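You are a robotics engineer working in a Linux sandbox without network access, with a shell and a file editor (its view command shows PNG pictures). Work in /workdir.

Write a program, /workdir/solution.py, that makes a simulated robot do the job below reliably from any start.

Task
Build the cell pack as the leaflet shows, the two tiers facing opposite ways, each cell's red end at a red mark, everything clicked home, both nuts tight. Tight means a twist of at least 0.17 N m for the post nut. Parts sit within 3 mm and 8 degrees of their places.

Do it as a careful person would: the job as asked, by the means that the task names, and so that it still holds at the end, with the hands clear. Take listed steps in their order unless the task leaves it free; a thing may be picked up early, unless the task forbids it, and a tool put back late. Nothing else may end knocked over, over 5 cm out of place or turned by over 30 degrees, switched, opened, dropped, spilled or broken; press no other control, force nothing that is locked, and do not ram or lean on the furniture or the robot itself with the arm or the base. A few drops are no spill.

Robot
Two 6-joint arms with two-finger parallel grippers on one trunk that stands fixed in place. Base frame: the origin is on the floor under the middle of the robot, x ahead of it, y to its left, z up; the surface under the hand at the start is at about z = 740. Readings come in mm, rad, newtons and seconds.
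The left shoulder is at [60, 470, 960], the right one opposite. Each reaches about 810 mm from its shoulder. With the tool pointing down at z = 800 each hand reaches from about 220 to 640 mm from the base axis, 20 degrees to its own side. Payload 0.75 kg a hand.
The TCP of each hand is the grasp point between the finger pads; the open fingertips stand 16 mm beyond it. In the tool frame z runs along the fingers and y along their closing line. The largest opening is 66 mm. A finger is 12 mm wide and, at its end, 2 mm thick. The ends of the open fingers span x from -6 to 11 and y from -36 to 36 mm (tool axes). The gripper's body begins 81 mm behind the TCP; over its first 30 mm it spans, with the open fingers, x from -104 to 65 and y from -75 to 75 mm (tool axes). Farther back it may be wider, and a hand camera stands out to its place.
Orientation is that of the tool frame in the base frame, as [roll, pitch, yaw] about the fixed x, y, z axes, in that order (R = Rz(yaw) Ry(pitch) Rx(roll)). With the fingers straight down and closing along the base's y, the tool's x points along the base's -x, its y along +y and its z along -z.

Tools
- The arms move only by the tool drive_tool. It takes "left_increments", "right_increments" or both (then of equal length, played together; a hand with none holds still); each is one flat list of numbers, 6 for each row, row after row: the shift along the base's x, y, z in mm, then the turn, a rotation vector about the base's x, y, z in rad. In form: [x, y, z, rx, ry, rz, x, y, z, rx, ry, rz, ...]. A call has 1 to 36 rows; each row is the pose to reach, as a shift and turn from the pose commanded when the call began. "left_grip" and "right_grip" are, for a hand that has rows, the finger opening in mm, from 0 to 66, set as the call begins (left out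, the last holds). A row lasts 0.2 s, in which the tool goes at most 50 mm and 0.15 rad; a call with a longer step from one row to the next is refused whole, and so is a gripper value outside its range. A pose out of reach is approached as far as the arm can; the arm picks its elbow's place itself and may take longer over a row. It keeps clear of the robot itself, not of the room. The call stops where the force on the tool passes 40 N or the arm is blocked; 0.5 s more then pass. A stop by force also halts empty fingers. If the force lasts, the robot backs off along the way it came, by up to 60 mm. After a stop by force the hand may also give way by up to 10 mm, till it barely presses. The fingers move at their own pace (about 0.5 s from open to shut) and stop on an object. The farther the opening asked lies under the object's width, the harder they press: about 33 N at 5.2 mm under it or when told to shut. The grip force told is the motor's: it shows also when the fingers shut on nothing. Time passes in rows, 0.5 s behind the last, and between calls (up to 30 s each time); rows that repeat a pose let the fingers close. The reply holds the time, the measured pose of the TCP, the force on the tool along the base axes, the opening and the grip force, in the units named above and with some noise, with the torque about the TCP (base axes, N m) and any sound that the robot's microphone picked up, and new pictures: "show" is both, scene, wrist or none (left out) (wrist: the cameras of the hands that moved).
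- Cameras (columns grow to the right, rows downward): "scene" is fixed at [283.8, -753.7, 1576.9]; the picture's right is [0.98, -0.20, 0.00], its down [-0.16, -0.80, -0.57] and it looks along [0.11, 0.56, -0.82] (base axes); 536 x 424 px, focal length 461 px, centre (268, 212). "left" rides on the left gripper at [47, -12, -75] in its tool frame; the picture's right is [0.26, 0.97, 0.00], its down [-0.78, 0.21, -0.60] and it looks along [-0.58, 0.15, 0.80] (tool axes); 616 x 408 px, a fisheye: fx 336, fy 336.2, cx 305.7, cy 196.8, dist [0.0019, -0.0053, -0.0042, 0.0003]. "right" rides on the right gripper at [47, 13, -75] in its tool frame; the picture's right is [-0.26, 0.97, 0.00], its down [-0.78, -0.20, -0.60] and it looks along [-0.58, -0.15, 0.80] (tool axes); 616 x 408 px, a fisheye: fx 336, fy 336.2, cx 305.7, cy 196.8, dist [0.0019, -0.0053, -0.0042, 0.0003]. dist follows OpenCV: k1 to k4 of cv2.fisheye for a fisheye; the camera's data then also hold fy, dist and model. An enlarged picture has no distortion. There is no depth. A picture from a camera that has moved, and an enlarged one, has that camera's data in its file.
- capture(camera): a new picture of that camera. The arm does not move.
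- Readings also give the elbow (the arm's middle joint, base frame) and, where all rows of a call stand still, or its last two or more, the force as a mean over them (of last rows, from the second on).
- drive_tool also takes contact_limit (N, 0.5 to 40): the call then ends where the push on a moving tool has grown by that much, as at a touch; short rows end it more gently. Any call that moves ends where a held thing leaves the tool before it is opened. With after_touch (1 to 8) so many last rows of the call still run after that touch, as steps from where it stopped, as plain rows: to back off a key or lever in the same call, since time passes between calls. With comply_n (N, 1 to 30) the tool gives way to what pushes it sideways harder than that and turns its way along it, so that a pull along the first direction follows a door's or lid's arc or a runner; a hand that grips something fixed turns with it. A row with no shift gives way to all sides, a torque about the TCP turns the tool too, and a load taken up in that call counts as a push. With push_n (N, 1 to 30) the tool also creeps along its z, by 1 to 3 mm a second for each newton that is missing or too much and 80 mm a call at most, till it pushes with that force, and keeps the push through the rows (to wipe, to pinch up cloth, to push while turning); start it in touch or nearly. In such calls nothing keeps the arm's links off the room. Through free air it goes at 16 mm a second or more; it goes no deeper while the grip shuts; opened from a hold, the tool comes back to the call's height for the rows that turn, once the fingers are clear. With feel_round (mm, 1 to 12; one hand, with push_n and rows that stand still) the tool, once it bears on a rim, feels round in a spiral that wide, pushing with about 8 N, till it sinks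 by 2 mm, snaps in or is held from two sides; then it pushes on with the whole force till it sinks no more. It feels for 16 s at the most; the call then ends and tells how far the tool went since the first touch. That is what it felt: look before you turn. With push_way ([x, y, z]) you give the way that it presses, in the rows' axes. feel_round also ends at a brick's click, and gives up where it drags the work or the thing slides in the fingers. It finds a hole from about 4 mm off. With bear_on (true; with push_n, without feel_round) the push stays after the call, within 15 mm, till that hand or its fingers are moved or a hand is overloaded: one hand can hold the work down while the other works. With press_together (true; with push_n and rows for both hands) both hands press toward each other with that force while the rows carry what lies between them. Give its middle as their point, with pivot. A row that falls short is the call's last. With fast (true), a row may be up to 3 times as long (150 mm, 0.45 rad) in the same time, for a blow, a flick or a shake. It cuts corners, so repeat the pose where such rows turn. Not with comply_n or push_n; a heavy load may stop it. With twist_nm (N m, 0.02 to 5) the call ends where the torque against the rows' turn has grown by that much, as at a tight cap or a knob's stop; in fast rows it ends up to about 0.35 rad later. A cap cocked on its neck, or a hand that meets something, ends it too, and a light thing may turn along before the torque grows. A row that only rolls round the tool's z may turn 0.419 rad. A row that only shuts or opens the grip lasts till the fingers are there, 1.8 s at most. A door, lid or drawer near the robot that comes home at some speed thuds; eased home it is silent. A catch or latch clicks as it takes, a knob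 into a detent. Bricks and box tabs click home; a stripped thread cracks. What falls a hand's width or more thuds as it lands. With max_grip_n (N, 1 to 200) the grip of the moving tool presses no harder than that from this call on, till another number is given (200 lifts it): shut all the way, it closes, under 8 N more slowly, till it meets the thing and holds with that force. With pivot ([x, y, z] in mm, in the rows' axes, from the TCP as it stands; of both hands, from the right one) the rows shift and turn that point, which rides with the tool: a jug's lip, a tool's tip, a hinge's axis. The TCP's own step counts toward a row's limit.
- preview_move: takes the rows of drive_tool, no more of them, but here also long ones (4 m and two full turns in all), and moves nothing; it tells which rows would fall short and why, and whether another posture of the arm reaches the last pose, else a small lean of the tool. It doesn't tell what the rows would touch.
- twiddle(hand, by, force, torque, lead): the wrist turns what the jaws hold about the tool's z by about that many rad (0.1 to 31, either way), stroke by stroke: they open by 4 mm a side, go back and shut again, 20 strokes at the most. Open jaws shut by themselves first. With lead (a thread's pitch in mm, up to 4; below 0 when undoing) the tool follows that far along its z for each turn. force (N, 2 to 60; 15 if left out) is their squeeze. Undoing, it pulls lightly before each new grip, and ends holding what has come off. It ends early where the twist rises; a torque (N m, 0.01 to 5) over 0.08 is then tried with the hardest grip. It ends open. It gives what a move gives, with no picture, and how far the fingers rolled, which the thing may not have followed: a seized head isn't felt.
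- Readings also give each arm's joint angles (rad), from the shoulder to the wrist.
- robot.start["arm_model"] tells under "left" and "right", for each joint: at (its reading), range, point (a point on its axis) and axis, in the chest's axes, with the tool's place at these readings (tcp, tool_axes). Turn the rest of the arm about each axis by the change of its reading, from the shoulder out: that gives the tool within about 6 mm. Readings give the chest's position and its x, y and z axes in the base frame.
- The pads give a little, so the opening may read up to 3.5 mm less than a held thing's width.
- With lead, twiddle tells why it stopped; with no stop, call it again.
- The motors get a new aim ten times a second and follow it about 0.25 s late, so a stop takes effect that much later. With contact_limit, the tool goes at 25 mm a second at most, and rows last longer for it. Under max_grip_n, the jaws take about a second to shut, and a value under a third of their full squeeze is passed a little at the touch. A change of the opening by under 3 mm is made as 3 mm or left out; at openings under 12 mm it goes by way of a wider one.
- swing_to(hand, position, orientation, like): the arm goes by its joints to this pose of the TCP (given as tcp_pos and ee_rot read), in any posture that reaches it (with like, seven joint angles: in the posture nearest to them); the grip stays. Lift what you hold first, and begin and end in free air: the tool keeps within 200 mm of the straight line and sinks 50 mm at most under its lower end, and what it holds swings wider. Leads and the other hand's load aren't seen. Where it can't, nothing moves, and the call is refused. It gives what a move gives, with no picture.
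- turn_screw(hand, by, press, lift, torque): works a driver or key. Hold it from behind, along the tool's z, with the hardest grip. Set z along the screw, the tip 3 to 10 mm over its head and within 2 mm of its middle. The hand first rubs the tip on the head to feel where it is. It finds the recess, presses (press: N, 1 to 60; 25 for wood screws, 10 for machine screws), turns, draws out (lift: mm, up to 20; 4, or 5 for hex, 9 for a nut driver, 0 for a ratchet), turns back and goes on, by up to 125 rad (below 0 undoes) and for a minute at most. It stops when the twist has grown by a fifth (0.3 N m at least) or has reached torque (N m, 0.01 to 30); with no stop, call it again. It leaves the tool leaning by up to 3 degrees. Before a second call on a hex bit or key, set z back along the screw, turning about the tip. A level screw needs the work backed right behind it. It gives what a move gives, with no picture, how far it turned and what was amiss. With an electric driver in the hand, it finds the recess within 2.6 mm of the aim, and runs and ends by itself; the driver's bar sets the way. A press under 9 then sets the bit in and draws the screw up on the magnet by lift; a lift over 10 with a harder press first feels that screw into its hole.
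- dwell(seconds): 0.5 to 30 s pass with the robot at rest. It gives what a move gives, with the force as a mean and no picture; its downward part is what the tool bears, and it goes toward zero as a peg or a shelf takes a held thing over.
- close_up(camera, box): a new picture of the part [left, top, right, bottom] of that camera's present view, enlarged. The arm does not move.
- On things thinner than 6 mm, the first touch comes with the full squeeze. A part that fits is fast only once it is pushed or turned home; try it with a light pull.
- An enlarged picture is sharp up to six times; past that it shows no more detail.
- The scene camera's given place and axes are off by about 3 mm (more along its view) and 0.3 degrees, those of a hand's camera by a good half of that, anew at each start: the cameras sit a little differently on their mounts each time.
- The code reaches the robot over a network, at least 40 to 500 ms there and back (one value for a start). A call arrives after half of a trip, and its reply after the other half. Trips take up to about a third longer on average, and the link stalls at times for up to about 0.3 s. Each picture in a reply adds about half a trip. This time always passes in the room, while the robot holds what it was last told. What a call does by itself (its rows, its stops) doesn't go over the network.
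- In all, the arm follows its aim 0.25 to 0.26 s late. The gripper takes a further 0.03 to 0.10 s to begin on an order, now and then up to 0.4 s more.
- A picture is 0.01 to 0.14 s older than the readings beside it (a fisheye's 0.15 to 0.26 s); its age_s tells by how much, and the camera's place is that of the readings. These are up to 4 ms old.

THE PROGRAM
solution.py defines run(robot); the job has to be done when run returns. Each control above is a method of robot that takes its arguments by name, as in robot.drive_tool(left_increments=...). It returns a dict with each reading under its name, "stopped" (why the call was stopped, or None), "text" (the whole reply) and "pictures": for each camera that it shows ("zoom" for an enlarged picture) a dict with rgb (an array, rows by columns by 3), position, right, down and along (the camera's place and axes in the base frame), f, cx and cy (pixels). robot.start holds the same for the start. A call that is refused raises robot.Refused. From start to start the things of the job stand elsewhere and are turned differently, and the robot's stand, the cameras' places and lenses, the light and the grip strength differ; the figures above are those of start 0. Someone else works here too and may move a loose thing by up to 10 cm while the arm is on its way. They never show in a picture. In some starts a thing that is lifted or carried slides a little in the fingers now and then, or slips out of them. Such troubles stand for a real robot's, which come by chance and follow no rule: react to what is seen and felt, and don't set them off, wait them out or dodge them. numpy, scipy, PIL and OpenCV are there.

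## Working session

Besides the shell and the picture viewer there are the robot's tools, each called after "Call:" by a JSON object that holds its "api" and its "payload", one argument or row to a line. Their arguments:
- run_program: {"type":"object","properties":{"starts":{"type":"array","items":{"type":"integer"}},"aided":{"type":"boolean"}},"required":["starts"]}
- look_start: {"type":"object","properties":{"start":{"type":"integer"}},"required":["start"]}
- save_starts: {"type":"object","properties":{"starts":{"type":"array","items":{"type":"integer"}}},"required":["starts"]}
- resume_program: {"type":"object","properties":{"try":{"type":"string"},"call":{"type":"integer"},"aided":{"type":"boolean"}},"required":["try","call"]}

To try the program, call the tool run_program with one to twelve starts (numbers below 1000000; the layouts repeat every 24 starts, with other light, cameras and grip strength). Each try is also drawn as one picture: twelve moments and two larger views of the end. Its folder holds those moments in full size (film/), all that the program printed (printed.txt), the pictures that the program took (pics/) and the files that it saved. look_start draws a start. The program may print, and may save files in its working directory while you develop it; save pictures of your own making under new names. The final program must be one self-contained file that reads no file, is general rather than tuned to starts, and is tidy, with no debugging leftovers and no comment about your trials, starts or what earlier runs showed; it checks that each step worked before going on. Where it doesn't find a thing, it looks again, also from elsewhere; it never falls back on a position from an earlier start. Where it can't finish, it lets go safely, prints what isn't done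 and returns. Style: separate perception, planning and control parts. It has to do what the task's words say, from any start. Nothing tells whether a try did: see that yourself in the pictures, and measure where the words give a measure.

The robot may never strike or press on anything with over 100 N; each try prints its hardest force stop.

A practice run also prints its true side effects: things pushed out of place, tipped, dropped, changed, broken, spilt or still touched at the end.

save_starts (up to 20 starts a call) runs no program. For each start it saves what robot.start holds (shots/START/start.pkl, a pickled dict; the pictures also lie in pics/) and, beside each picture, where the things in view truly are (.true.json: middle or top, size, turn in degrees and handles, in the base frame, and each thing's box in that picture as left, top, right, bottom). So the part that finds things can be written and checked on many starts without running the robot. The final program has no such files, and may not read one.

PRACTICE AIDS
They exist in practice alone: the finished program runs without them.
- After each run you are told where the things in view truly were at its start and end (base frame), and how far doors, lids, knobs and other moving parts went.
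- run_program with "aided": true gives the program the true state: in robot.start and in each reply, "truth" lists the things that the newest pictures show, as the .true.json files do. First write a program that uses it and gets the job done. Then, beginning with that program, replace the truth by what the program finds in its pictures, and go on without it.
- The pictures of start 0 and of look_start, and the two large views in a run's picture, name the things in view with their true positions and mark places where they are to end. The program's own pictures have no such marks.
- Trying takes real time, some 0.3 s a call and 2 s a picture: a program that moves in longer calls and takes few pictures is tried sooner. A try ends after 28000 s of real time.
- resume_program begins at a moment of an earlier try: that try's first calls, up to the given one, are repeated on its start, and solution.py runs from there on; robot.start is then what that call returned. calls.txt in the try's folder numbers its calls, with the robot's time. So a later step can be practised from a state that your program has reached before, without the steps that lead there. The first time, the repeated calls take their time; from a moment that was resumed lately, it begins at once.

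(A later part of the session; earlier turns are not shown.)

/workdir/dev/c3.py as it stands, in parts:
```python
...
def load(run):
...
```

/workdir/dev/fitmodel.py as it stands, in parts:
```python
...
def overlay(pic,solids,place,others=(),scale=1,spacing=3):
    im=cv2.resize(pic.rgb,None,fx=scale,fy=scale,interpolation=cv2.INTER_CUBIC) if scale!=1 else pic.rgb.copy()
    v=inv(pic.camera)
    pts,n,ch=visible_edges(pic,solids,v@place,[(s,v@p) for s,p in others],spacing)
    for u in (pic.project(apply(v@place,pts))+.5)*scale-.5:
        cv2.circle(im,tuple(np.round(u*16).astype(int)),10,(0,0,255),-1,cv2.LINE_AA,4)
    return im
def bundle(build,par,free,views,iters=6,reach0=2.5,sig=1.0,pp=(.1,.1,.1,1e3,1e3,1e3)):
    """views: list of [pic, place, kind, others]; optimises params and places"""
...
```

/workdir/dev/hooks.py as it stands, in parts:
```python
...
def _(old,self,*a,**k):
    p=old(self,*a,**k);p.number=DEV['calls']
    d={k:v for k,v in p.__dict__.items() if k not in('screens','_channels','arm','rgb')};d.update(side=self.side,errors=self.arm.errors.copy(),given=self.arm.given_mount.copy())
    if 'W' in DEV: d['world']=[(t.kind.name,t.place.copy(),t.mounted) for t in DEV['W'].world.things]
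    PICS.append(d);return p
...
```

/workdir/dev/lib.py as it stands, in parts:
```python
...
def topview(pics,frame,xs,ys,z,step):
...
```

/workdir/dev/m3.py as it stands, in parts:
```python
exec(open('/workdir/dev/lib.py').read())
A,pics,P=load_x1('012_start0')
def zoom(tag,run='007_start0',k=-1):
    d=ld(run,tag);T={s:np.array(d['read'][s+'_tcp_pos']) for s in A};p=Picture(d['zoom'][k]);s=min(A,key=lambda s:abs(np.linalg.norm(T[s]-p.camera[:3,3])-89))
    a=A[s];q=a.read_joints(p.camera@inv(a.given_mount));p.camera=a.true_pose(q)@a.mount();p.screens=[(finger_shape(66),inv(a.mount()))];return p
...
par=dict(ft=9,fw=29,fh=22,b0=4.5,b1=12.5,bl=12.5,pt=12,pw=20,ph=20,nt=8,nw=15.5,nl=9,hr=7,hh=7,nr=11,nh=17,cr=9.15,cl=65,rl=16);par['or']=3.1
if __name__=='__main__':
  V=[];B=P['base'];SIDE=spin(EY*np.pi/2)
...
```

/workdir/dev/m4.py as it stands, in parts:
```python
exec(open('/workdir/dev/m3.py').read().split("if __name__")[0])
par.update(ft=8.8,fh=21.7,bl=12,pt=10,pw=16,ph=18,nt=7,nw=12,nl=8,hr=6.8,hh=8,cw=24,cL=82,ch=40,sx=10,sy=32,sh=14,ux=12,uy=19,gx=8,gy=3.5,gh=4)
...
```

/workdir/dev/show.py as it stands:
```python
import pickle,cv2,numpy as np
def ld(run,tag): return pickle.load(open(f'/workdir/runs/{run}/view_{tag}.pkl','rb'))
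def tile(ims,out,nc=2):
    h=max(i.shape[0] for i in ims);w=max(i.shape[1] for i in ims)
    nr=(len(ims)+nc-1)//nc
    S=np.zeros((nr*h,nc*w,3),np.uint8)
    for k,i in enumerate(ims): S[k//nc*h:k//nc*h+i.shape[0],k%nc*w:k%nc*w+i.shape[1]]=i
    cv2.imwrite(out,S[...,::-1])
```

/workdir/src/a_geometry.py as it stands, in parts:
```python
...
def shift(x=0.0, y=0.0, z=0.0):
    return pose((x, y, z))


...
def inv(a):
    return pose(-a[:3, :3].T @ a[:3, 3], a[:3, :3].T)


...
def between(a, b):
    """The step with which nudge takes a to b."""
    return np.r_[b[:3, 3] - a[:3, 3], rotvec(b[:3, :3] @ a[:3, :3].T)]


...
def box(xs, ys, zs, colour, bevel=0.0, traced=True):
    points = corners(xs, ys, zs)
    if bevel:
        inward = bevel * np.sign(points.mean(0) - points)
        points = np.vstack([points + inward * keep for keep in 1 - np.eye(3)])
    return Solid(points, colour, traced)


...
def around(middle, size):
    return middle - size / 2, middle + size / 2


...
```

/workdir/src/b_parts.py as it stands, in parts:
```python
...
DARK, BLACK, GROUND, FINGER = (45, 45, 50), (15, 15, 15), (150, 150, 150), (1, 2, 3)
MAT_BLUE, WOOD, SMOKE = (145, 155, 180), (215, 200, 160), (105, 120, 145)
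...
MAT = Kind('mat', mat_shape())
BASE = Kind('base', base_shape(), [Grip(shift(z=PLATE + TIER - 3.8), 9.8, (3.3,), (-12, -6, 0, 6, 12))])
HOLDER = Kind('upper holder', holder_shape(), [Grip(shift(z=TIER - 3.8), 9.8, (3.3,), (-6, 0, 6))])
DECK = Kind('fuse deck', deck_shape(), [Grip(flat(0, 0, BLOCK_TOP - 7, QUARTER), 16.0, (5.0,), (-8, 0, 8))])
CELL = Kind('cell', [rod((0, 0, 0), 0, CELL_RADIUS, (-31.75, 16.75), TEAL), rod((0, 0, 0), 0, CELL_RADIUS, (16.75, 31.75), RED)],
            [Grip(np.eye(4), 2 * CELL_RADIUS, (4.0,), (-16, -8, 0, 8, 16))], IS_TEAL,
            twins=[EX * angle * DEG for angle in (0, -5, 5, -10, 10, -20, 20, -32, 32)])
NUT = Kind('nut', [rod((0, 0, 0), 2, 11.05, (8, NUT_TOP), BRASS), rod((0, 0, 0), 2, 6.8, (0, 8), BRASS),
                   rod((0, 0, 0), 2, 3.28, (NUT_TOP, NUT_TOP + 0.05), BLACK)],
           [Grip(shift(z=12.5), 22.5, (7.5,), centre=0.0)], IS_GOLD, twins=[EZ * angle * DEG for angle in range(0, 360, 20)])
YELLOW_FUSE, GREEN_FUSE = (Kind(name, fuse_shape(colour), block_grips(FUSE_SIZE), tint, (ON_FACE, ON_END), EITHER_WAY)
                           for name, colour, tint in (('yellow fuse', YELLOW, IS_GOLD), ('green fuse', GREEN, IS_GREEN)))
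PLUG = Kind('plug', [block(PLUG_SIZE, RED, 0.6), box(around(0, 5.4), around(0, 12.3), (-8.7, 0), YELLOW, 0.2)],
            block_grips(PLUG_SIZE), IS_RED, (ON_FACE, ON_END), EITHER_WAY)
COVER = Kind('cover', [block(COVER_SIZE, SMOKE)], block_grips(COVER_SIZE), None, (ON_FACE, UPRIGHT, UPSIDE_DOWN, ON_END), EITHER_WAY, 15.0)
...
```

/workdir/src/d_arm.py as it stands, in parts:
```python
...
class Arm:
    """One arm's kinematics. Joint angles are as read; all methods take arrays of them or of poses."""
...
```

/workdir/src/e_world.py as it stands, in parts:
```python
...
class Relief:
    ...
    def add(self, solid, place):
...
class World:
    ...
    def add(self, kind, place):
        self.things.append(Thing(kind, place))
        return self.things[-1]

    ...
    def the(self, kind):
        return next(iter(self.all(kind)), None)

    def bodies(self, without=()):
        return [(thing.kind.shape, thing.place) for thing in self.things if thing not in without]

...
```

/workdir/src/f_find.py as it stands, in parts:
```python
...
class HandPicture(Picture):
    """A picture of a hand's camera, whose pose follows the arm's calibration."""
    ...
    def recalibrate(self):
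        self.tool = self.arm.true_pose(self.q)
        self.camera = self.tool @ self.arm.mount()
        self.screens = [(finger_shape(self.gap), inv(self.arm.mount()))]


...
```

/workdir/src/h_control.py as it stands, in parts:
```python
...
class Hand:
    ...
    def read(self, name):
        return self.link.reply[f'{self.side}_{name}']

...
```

```bash
cd /workdir; ls runs | tail -2; cat runs/016_start16/log.txt; grep -c . runs/016_start13/log.txt;  grep "FAIL\|mat\|misses" runs/016_start13/log.txt; ls runs/016_start16/pics | head -12
```

```text
016_start13
016_start16
   11 c5 sight r fuse deck 0.93 160 innov [  24.9  -119.19   -0.76   -1.07    1.9    -0.87]
   15 c7 sight r fuse deck 0.92 369 innov [-0.47  0.54  0.12 -0.01  0.28  0.08]
   20 c9 sight r fuse deck 0.93 295 innov [ 0.01 -0.03  0.45 -0.21 -0.23 -0.17]
   28 c11 sight r fuse deck 0.88 280 innov [-0.62  0.15 -0.85 -0.27  0.39  0.19]
   33 c13 sight r fuse deck 0.96 366 innov [-0.25 -0.   -0.45 -0.05 -0.02  0.05]
   38 c15 sight r base 0.94 488 innov [ 3.72  0.69  3.48  0.26 -0.15  0.02]
   43 c17 sight r base 0.93 516 innov [-0.45  0.15  0.62 -0.23  0.19 -0.05]
   49 c19 sight r base 0.90 527 innov [-0.33 -0.4   0.76 -0.07 -0.19 -0.2 ]
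   57 c21 sight r base 0.93 427 innov [ 0.23  0.24  0.55 -0.31  0.17 -0.03]
   67 c24 sight l upper holder 0.82 396 innov [-3.85 -3.42  3.8  -0.46 -0.16 -0.5 ]
   71 c26 sight l upper holder 0.95 581 innov [-2.05 -0.04 -0.87  0.12 -0.46 -0.07]
   75 c28 sight l upper holder 0.84 470 innov [ 0.22 -0.29  0.45 -0.3  -0.23 -0.09]
   82 c30 sight l upper holder 0.91 397 innov [-0.43  0.57  0.11  0.38  0.07 -0.  ]
   88 c32 sight l upper holder 0.86 551 innov [-0.09  0.15 -0.32  0.2   0.13  0.06]
   92 c34 sight l base 0.92 496 innov [-10.34  -1.95   2.91   0.07   0.05  -0.  ]
   97 c36 sight l base 0.91 444 innov [-0.32 -0.02  0.55  0.16  0.1   0.1 ]
  102 c38 sight l base 0.90 476 innov [-0.02  0.45 -0.42  0.48 -0.11  0.17]
  109 c40 sight l mat 0.63 125 innov [ 1.01 -1.9   1.73  0.07 -2.71  0.18]
  116 c42 sight l mat 0.68 125 innov [ 0.14  2.22 -2.53  0.12 -2.42  0.11]
  126 c45 sight r mat 0.71 196 innov [-1.24 -0.35 -3.14 -0.15  0.55 -0.23]
  133 c47 sight r mat 0.68 132 innov [ 0.06 -0.24 -2.71 -0.23  0.94 -0.23]
  139 c49 sight r mat 0.70 129 innov [ 0.19  1.86 -0.47  0.07 -0.58 -0.05]
  146 c51 sight r mat 0.60 101 innov [-0.62 -0.37 -0.26 -0.05 -0.78 -0.12]
  152 c53 sight r mat 0.87 170 innov [-2.67  1.55 -3.28 -0.09 -2.84  0.05]
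  152 c53 fuse deck [ 586.32 -426.39  758.  ] 0.14
  152 c53 base [ 585.72 -155.46  750.  ] 0.12
  152 c53 upper holder [587.25 114.36 750.  ] -179.76
  152 c53 mat [ 588.27 -155.97  750.  ] 0.08
  152 c53 misses [ 5.69  5.94 11.67 24.22 37.74 72.89 96.81 99.16]
29
  103 c42 sight l mat 0.61 111 innov [ 0.92 -1.87  0.36 -0.72  0.03  0.16]
  109 c44 sight l mat 0.66 117 innov [ 3.1   0.86  0.05  0.01 -2.75 -0.03]
  115 c46 sight l mat 0.76 176 innov [ 0.5   3.59 -2.96  0.26 -0.65  0.05]
  124 c49 sight r mat 0.64 118 innov [-1.53 -1.41 -3.17 -0.51  0.54 -0.29]
  130 c51 sight r mat 0.68 121 innov [-0.39  0.83 -1.16  0.01 -0.52 -0.2 ]
  135 c53 sight r mat 0.66 121 innov [ 0.51 -1.07  0.94 -0.01  0.12 -0.12]
  141 c55 sight r mat 0.90 172 innov [-2.27  1.58 -2.94 -0.03 -2.95 -0.07]
  141 c55 mat [ 578.38 -115.2   750.  ] 0.03
  141 c55 misses [ 7.82  7.98  9.09 11.53 23.87 30.66 83.56 83.82]
000_left.json
000_left.png
000_right.json
000_right.png
000_scene.json
000_scene.png
006_right.json
006_right.png
009_right.json
009_right.png
012_right.json
012_right.png
```

```bash
cd /workdir; cat >> dev/lib.py <<'E'
KINDS={k.name:k for k in (MAT,BASE,HOLDER,DECK,CELL,NUT,YELLOW_FUSE,GREEN_FUSE,PLUG,COVER)}
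def mkworld(ts):
    w=World();w.unseen=[]
    for n,p,m in ts: w.add(KINDS[n],p).mounted=m
    return w
def loadrun(run,final=True):
    run=glob.glob(f'/workdir/runs/{run}*')[0];D=pickle.load(open(run+'/dev.pkl','rb'));A={};pics=[]
    for s,(e,g) in D['arms'].items(): A[s]=Arm(s,g);A[s].errors=e
    for d in D['pics']:
        p=HandPicture.__new__(HandPicture);p.__dict__.update(d);p._channels=None
        if final: p.arm=A[d['side']]
        else: p.arm=Arm(d['side'],d['given']);p.arm.errors=d['errors']
        f=glob.glob(run+'/pics/%03d_*.png'%d['number']) or glob.glob(run+'/pics/%03d_*.png'%(d['number']+1))
        if not f: continue
        p.rgb=cv2.imread(f[0])[...,::-1].copy();p.recalibrate();pics.append(p)
    return A,pics,mkworld(D['world'])
E
cat > dev/t3.py <<'E'
exec(open('/workdir/dev/lib.py').read())
ims=[]
for r in('016_start16','016_start13'):
    A,pics,W=loadrun(r);print([p.number for p in pics])
    ims.append(topview(pics[-7:],W.the(BASE).place,(-290,140),(-520,520),0,.7))
tile(ims,'v/a.png',1)
E
python3 dev/t3.py; ls runs/016_start16/pics | grep png | tr '\n' ' '
```

```text
[5, 9, 11, 15, 17, 19, 26, 28, 32, 36, 38, 42, 45, 47, 49, 53]
[5, 7, 11, 13, 15, 19, 21, 24, 28, 32, 34, 36, 39, 42, 44, 53]
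000_left.png 000_right.png 000_scene.png 006_right.png 009_right.png 012_right.png 015_right.png 018_right.png 020_right.png 023_right.png 026_right.png 029_right.png 033_left.png 036_left.png 039_left.png 042_left.png 045_left.png 048_left.png 050_left.png 053_left.png 057_left.png 060_left.png 064_right.png 066_right.png 069_right.png 072_right.png 074_right.png 
```

View /workdir/v/a.png

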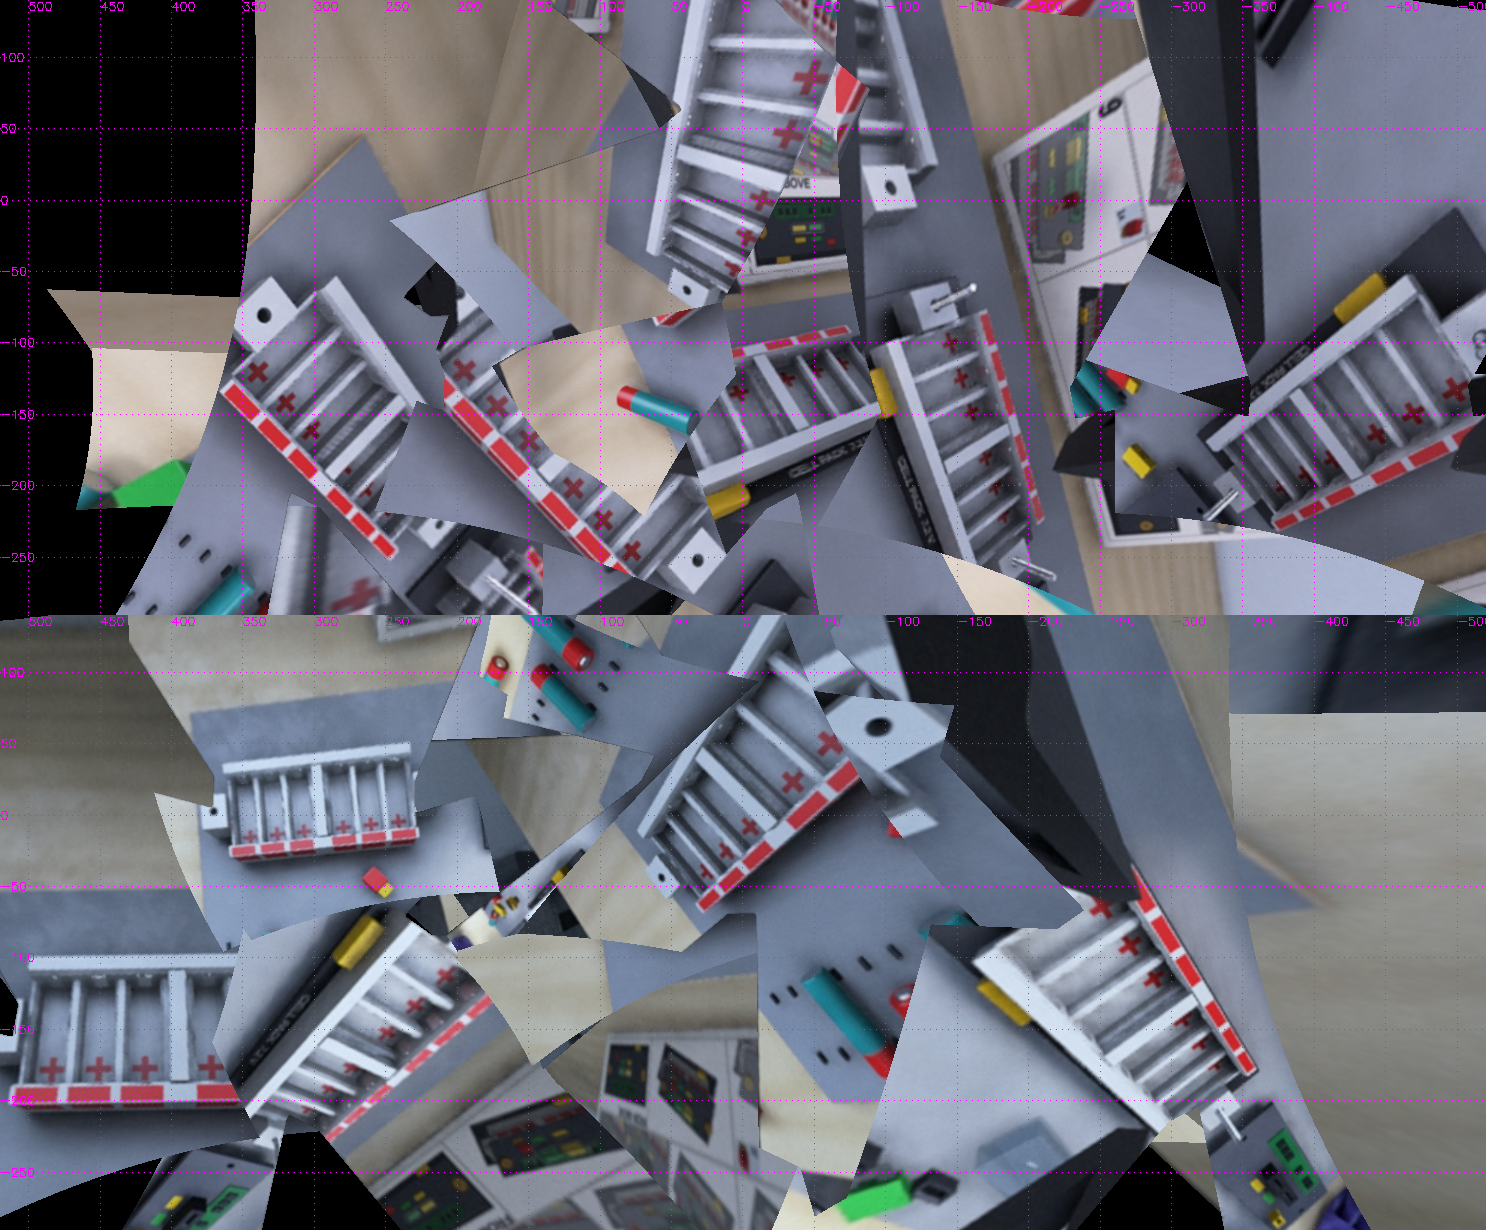

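```bash
cd /workdir; python3 - <<'E'
s=open('dev/lib.py').read()
s=s.replace("    for d in D['pics']:\n","    F=[f for f in sorted(glob.glob(run+'/pics/*.png'),key=lambda f:int(f.split('/')[-1].split('_')[0])) if '/000_' not in f]\n    for k,d in enumerate(D['pics']):\n")
a=s.index("        f=glob.glob(run+'/pics/%03d");b=s.index("p.recalibrate();pics")
s=s[:a]+"        p.rgb=cv2.imdecode(d['png'],1) if 'png' in d else cv2.imread(F[k])[...,::-1].copy()\n        "+s[b:]
open('dev/lib.py','w').write(s)
s=open('dev/hooks.py').read()
s=s.replace("d.update(side=self.side,","d.update(png=cv2.imencode('.png',p.rgb)[1],side=self.side,")
open('dev/hooks.py','w').write(s)
E
python3 dev/t3.py >/dev/null
```

```text
(no output)
```

View /workdir/v/a.png

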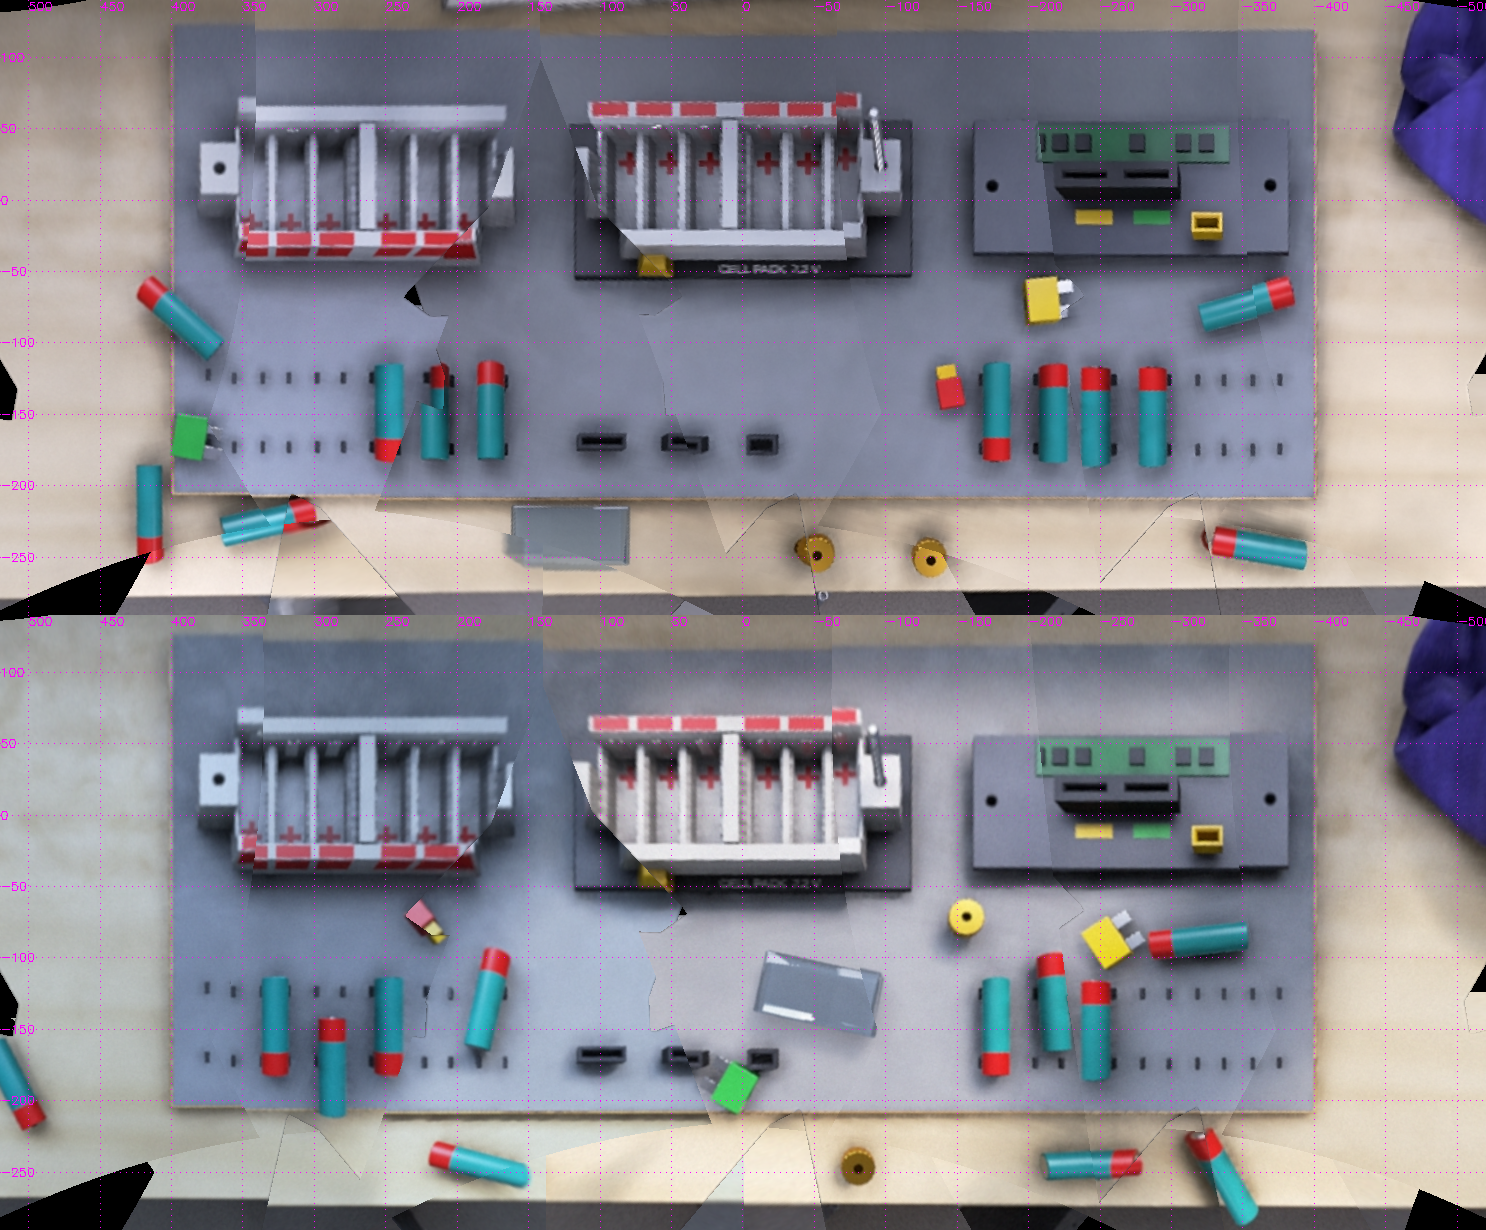

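```bash
cd /workdir; cat > dev/m5.py <<'E'
exec(open('/workdir/dev/lib.py').read())
def build(p,k):
    S=[box((p['x0'],p['x1']),(p['y0'],p['y1']),(-.5,0),MAT_BLUE),box((p['x0'],p['x1']),(p['y0'],p['y1']),(-10,-.5),WOOD,traced=False),box((-275,400),(-800,800),(-40,-10),WOOD,traced=False)]
    S+=[box(around(x,p['gx']),around(side*(p['g0']+p['gp']*k)+p['gc'],p['gy']),(0,p['gh']),DARK) for x in(p['r0'],p['r1']) for side in(-1,1) for k in range(12)]
    S+=[box(around(p['sx'],t),around(y,w),(0,h),DARK) for y,t,w,h in((p['s0'],p['ut'],p['uw'],p['uh']),(p['s1'],p['st'],p['sw'],p['sh']),(p['s2'],p['st'],p['sw'],p['sh']))]
    return S+BASE.shape
par=dict(x0=-207,x1=119,y0=-400,y1=400,gx=7.8,gy=2.8,gh=3.7,g0=165.5,gp=19,gc=0,r0=-125,r1=-174,sx=-173,s0=-15,s1=42,s2=100,ut=12,uw=19,uh=11,st=10,sw=32,sh=14)
V=[]
for r in('016_start16','016_start13'):
    A,pics,W=loadrun(r)
    for p in pics[-6:-1]+pics[5:9]:
        o=[(s,inv(p.camera)@q) for s,q in W.bodies([W.the(MAT),W.the(BASE)])]+p.screens
        V.append([p,W.the(BASE).place,'m',[(s,p.camera@q) for s,q in o]])
for r in(3,2,1.5): par=bundle(build,par,list(par),V,iters=3,reach0=r,sig=2,pp=(1,1,1,1e5,1e5,1e5))
tile([overlay(v[0],build(par,'m'),v[1],v[3],scale=1.3) for v in V[1:3]+V[10:12]],'v/a.png',2)
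E
python3 dev/m5.py | tail -2
```

```text
inliers [0.75 0.86 0.83 0.82 0.72 0.87 0.89 0.87 0.87 0.73 0.82 0.79 0.81 0.82 0.85 0.88 0.76 0.85]
{'x0': (-207.2, 0.12), 'x1': (113.83, 0.14), 'y0': (-394.16, 0.52), 'y1': (393.65, 0.52), 'gx': (7.9, 0.11), 'gy': (3.41, 0.11), 'gh': (1.33, 0.19), 'g0': (165.09, 0.14), 'gp': (18.82, 0.03), 'gc': (-0.13, 0.12), 'r0': (-126.59, 0.14), 'r1': (-174.18, 0.13), 'sx': (-171.39, 0.11), 's0': (-15.4, 0.16), 's1': (40.75, 0.27), 's2': (99.64, 0.31), 'ut': (10.88, 0.25), 'uw': (20.28, 0.28), 'uh': (8.26, 0.35), 'st': (7.75, 0.16), 'sw': (31.96, 0.38), 'sh': (10.97, 0.28)}
```

View /workdir/v/a.png

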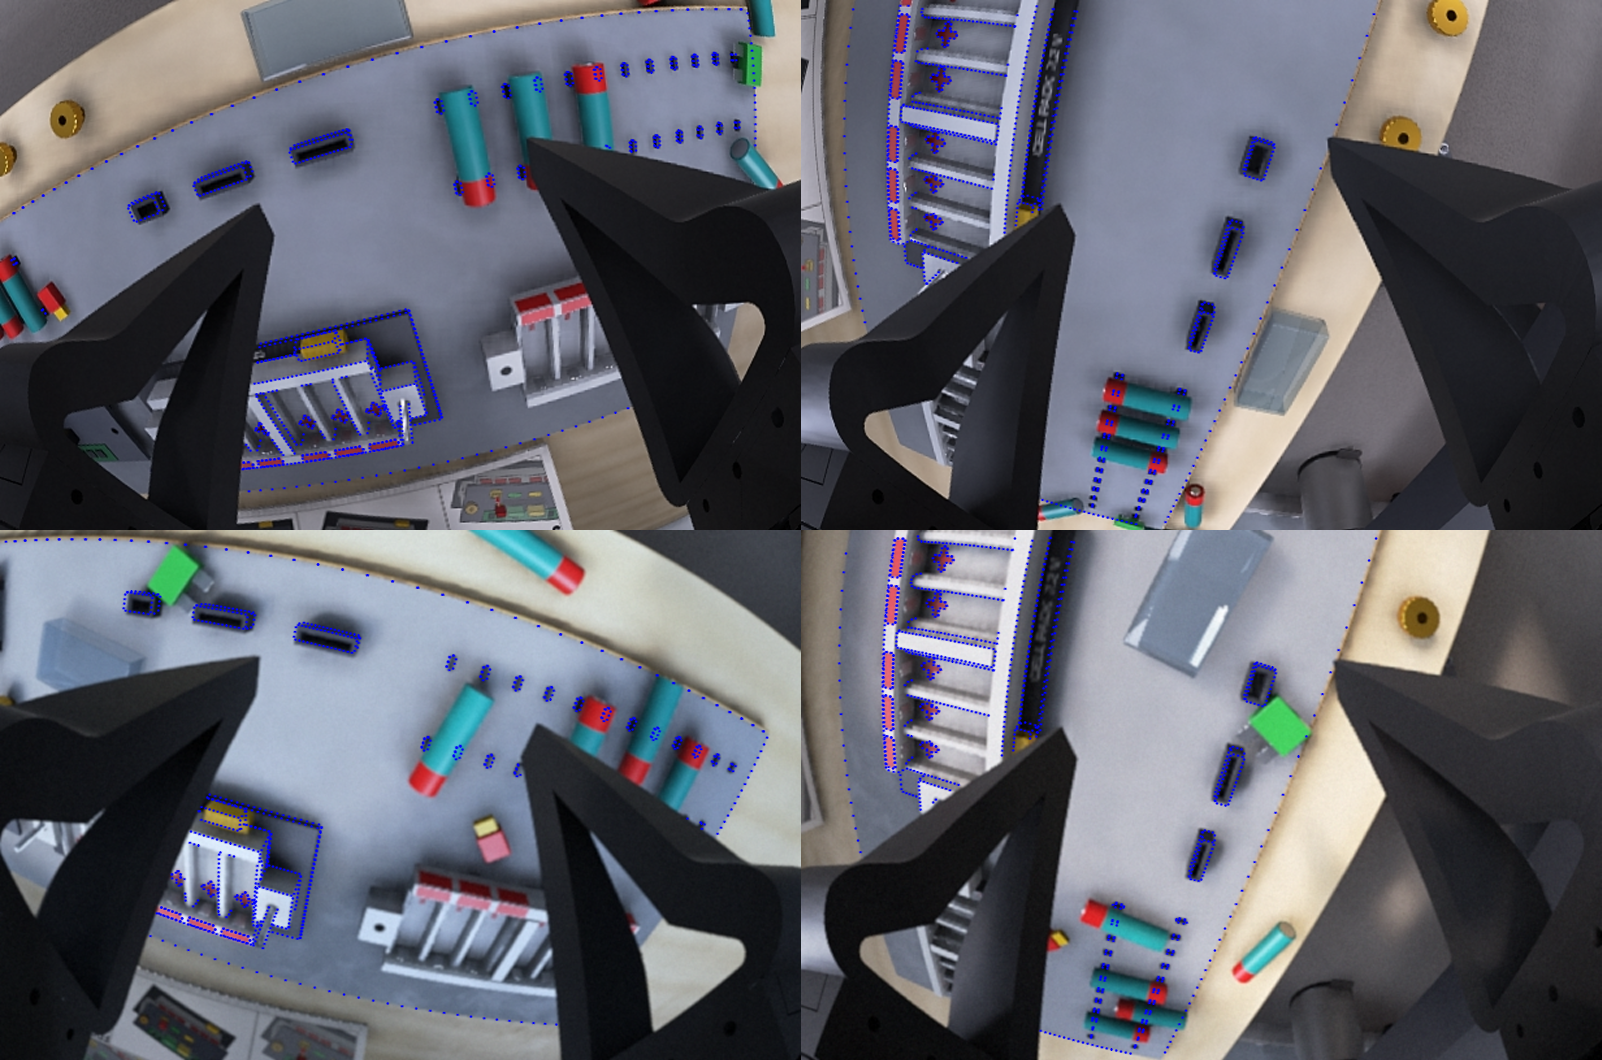

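```bash
cd /workdir; python3 - <<'E'
s=open('dev/m5.py').read()
s=s.replace("    for p in pics[-6:-1]+pics[5:9]:","""    for side in A: A[side].errors=[p for p in pics[:18] if p.side==side][-1].errors
    W=mkworld(pics[17].world)
    for p in pics: p.recalibrate()
    for p in pics[-7:]:""").replace("pp=(1,1,1,1e5,1e5,1e5)","pp=(100,100,100,1e8,1e8,1e8)").replace("for r in(3,2,1.5): par=bundle(build,par,list(par)","for r in(3,2,1.5): par=bundle(build,par,[k for k in par if k not in('gh',)]")
s=s[:s.index('tile(')]+'''
for v in V: print(between(v[1],v[1]*0+mkworld(v[0].world).the(BASE).place)[:3],end='')
'''
open('dev/m5.py','w').write(s)
E
python3 dev/m5.py | tail -3; cat > dev/m6.py <<'E'
exec(open('/workdir/dev/m3.py').read().split("if __name__")[0].replace("P=load_x1","P=load_x1"))
def build(p,k):
    t,w,h=(p['st'],p['sw'],p['sh']) if k=='s' else (p['ut'],p['uw'],p['uh'])
    return [box(around(0,t),around(0,w),(0,h),DARK)]
B=P['base'];ims=[]
for t in('s0','s1','c0','c2'):
    p=zoom(t);im=p.rgb.copy()
    for y,k in((-15,'u'),(42,'s'),(100,'s')):
        p.rgb=overlay(p,build(dict(st=9,sw=33,sh=13,ut=12,uw=19.5,uh=10),k),B@shift(-172,y,0),spacing=6)
    ims.append(cv2.resize(p.rgb,(500,500),interpolation=cv2.INTER_AREA))
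tile(ims,'v/a.png',4)
E
python3 dev/m6.py
```

```text
inliers [0.54 0.62 0.24 0.18 0.31 0.46 0.44 0.56 0.27 0.54 0.57 0.49 0.74 0.88]
{'x0': (-206.08, 0.08), 'x1': (118.66, 0.21), 'y0': (-400.21, 0.11), 'y1': (397.92, 0.1), 'gx': (7.68, 0.13), 'gy': (3.11, 0.11), 'g0': (166.33, 0.14), 'gp': (19.03, 0.02), 'gc': (-0.85, 0.06), 'r0': (-125.2, 0.12), 'r1': (-173.32, 0.09), 'sx': (-172.91, 0.16), 's0': (-15.79, 0.26), 's1': (41.85, 0.4), 's2': (100.72, 0.36), 'ut': (13.56, 0.55), 'uw': (19.48, 0.49), 'uh': (8.16, 0.47), 'st': (9.63, 0.35), 'sw': (31.13, 0.51), 'sh': (12.99, 0.62)}
[ 0.06 -0.02  0.  ][-0.97 -0.56  0.09][-0.59 -0.74 -0.33][ 0.22 -0.45 -0.07][ 0.89 -0.14  0.01][1.06 0.51 0.02][ 0.79  1.06 -0.1 ][-0.02  0.02 -0.01][-0.16 -0.18  0.05][-0.53 -0.96 -0.15][ 0.06 -1.1   0.06][ 0.94 -1.37  0.16][ 1.28 -2.22  0.21][ 0.26 -2.8  -0.1 ]
```

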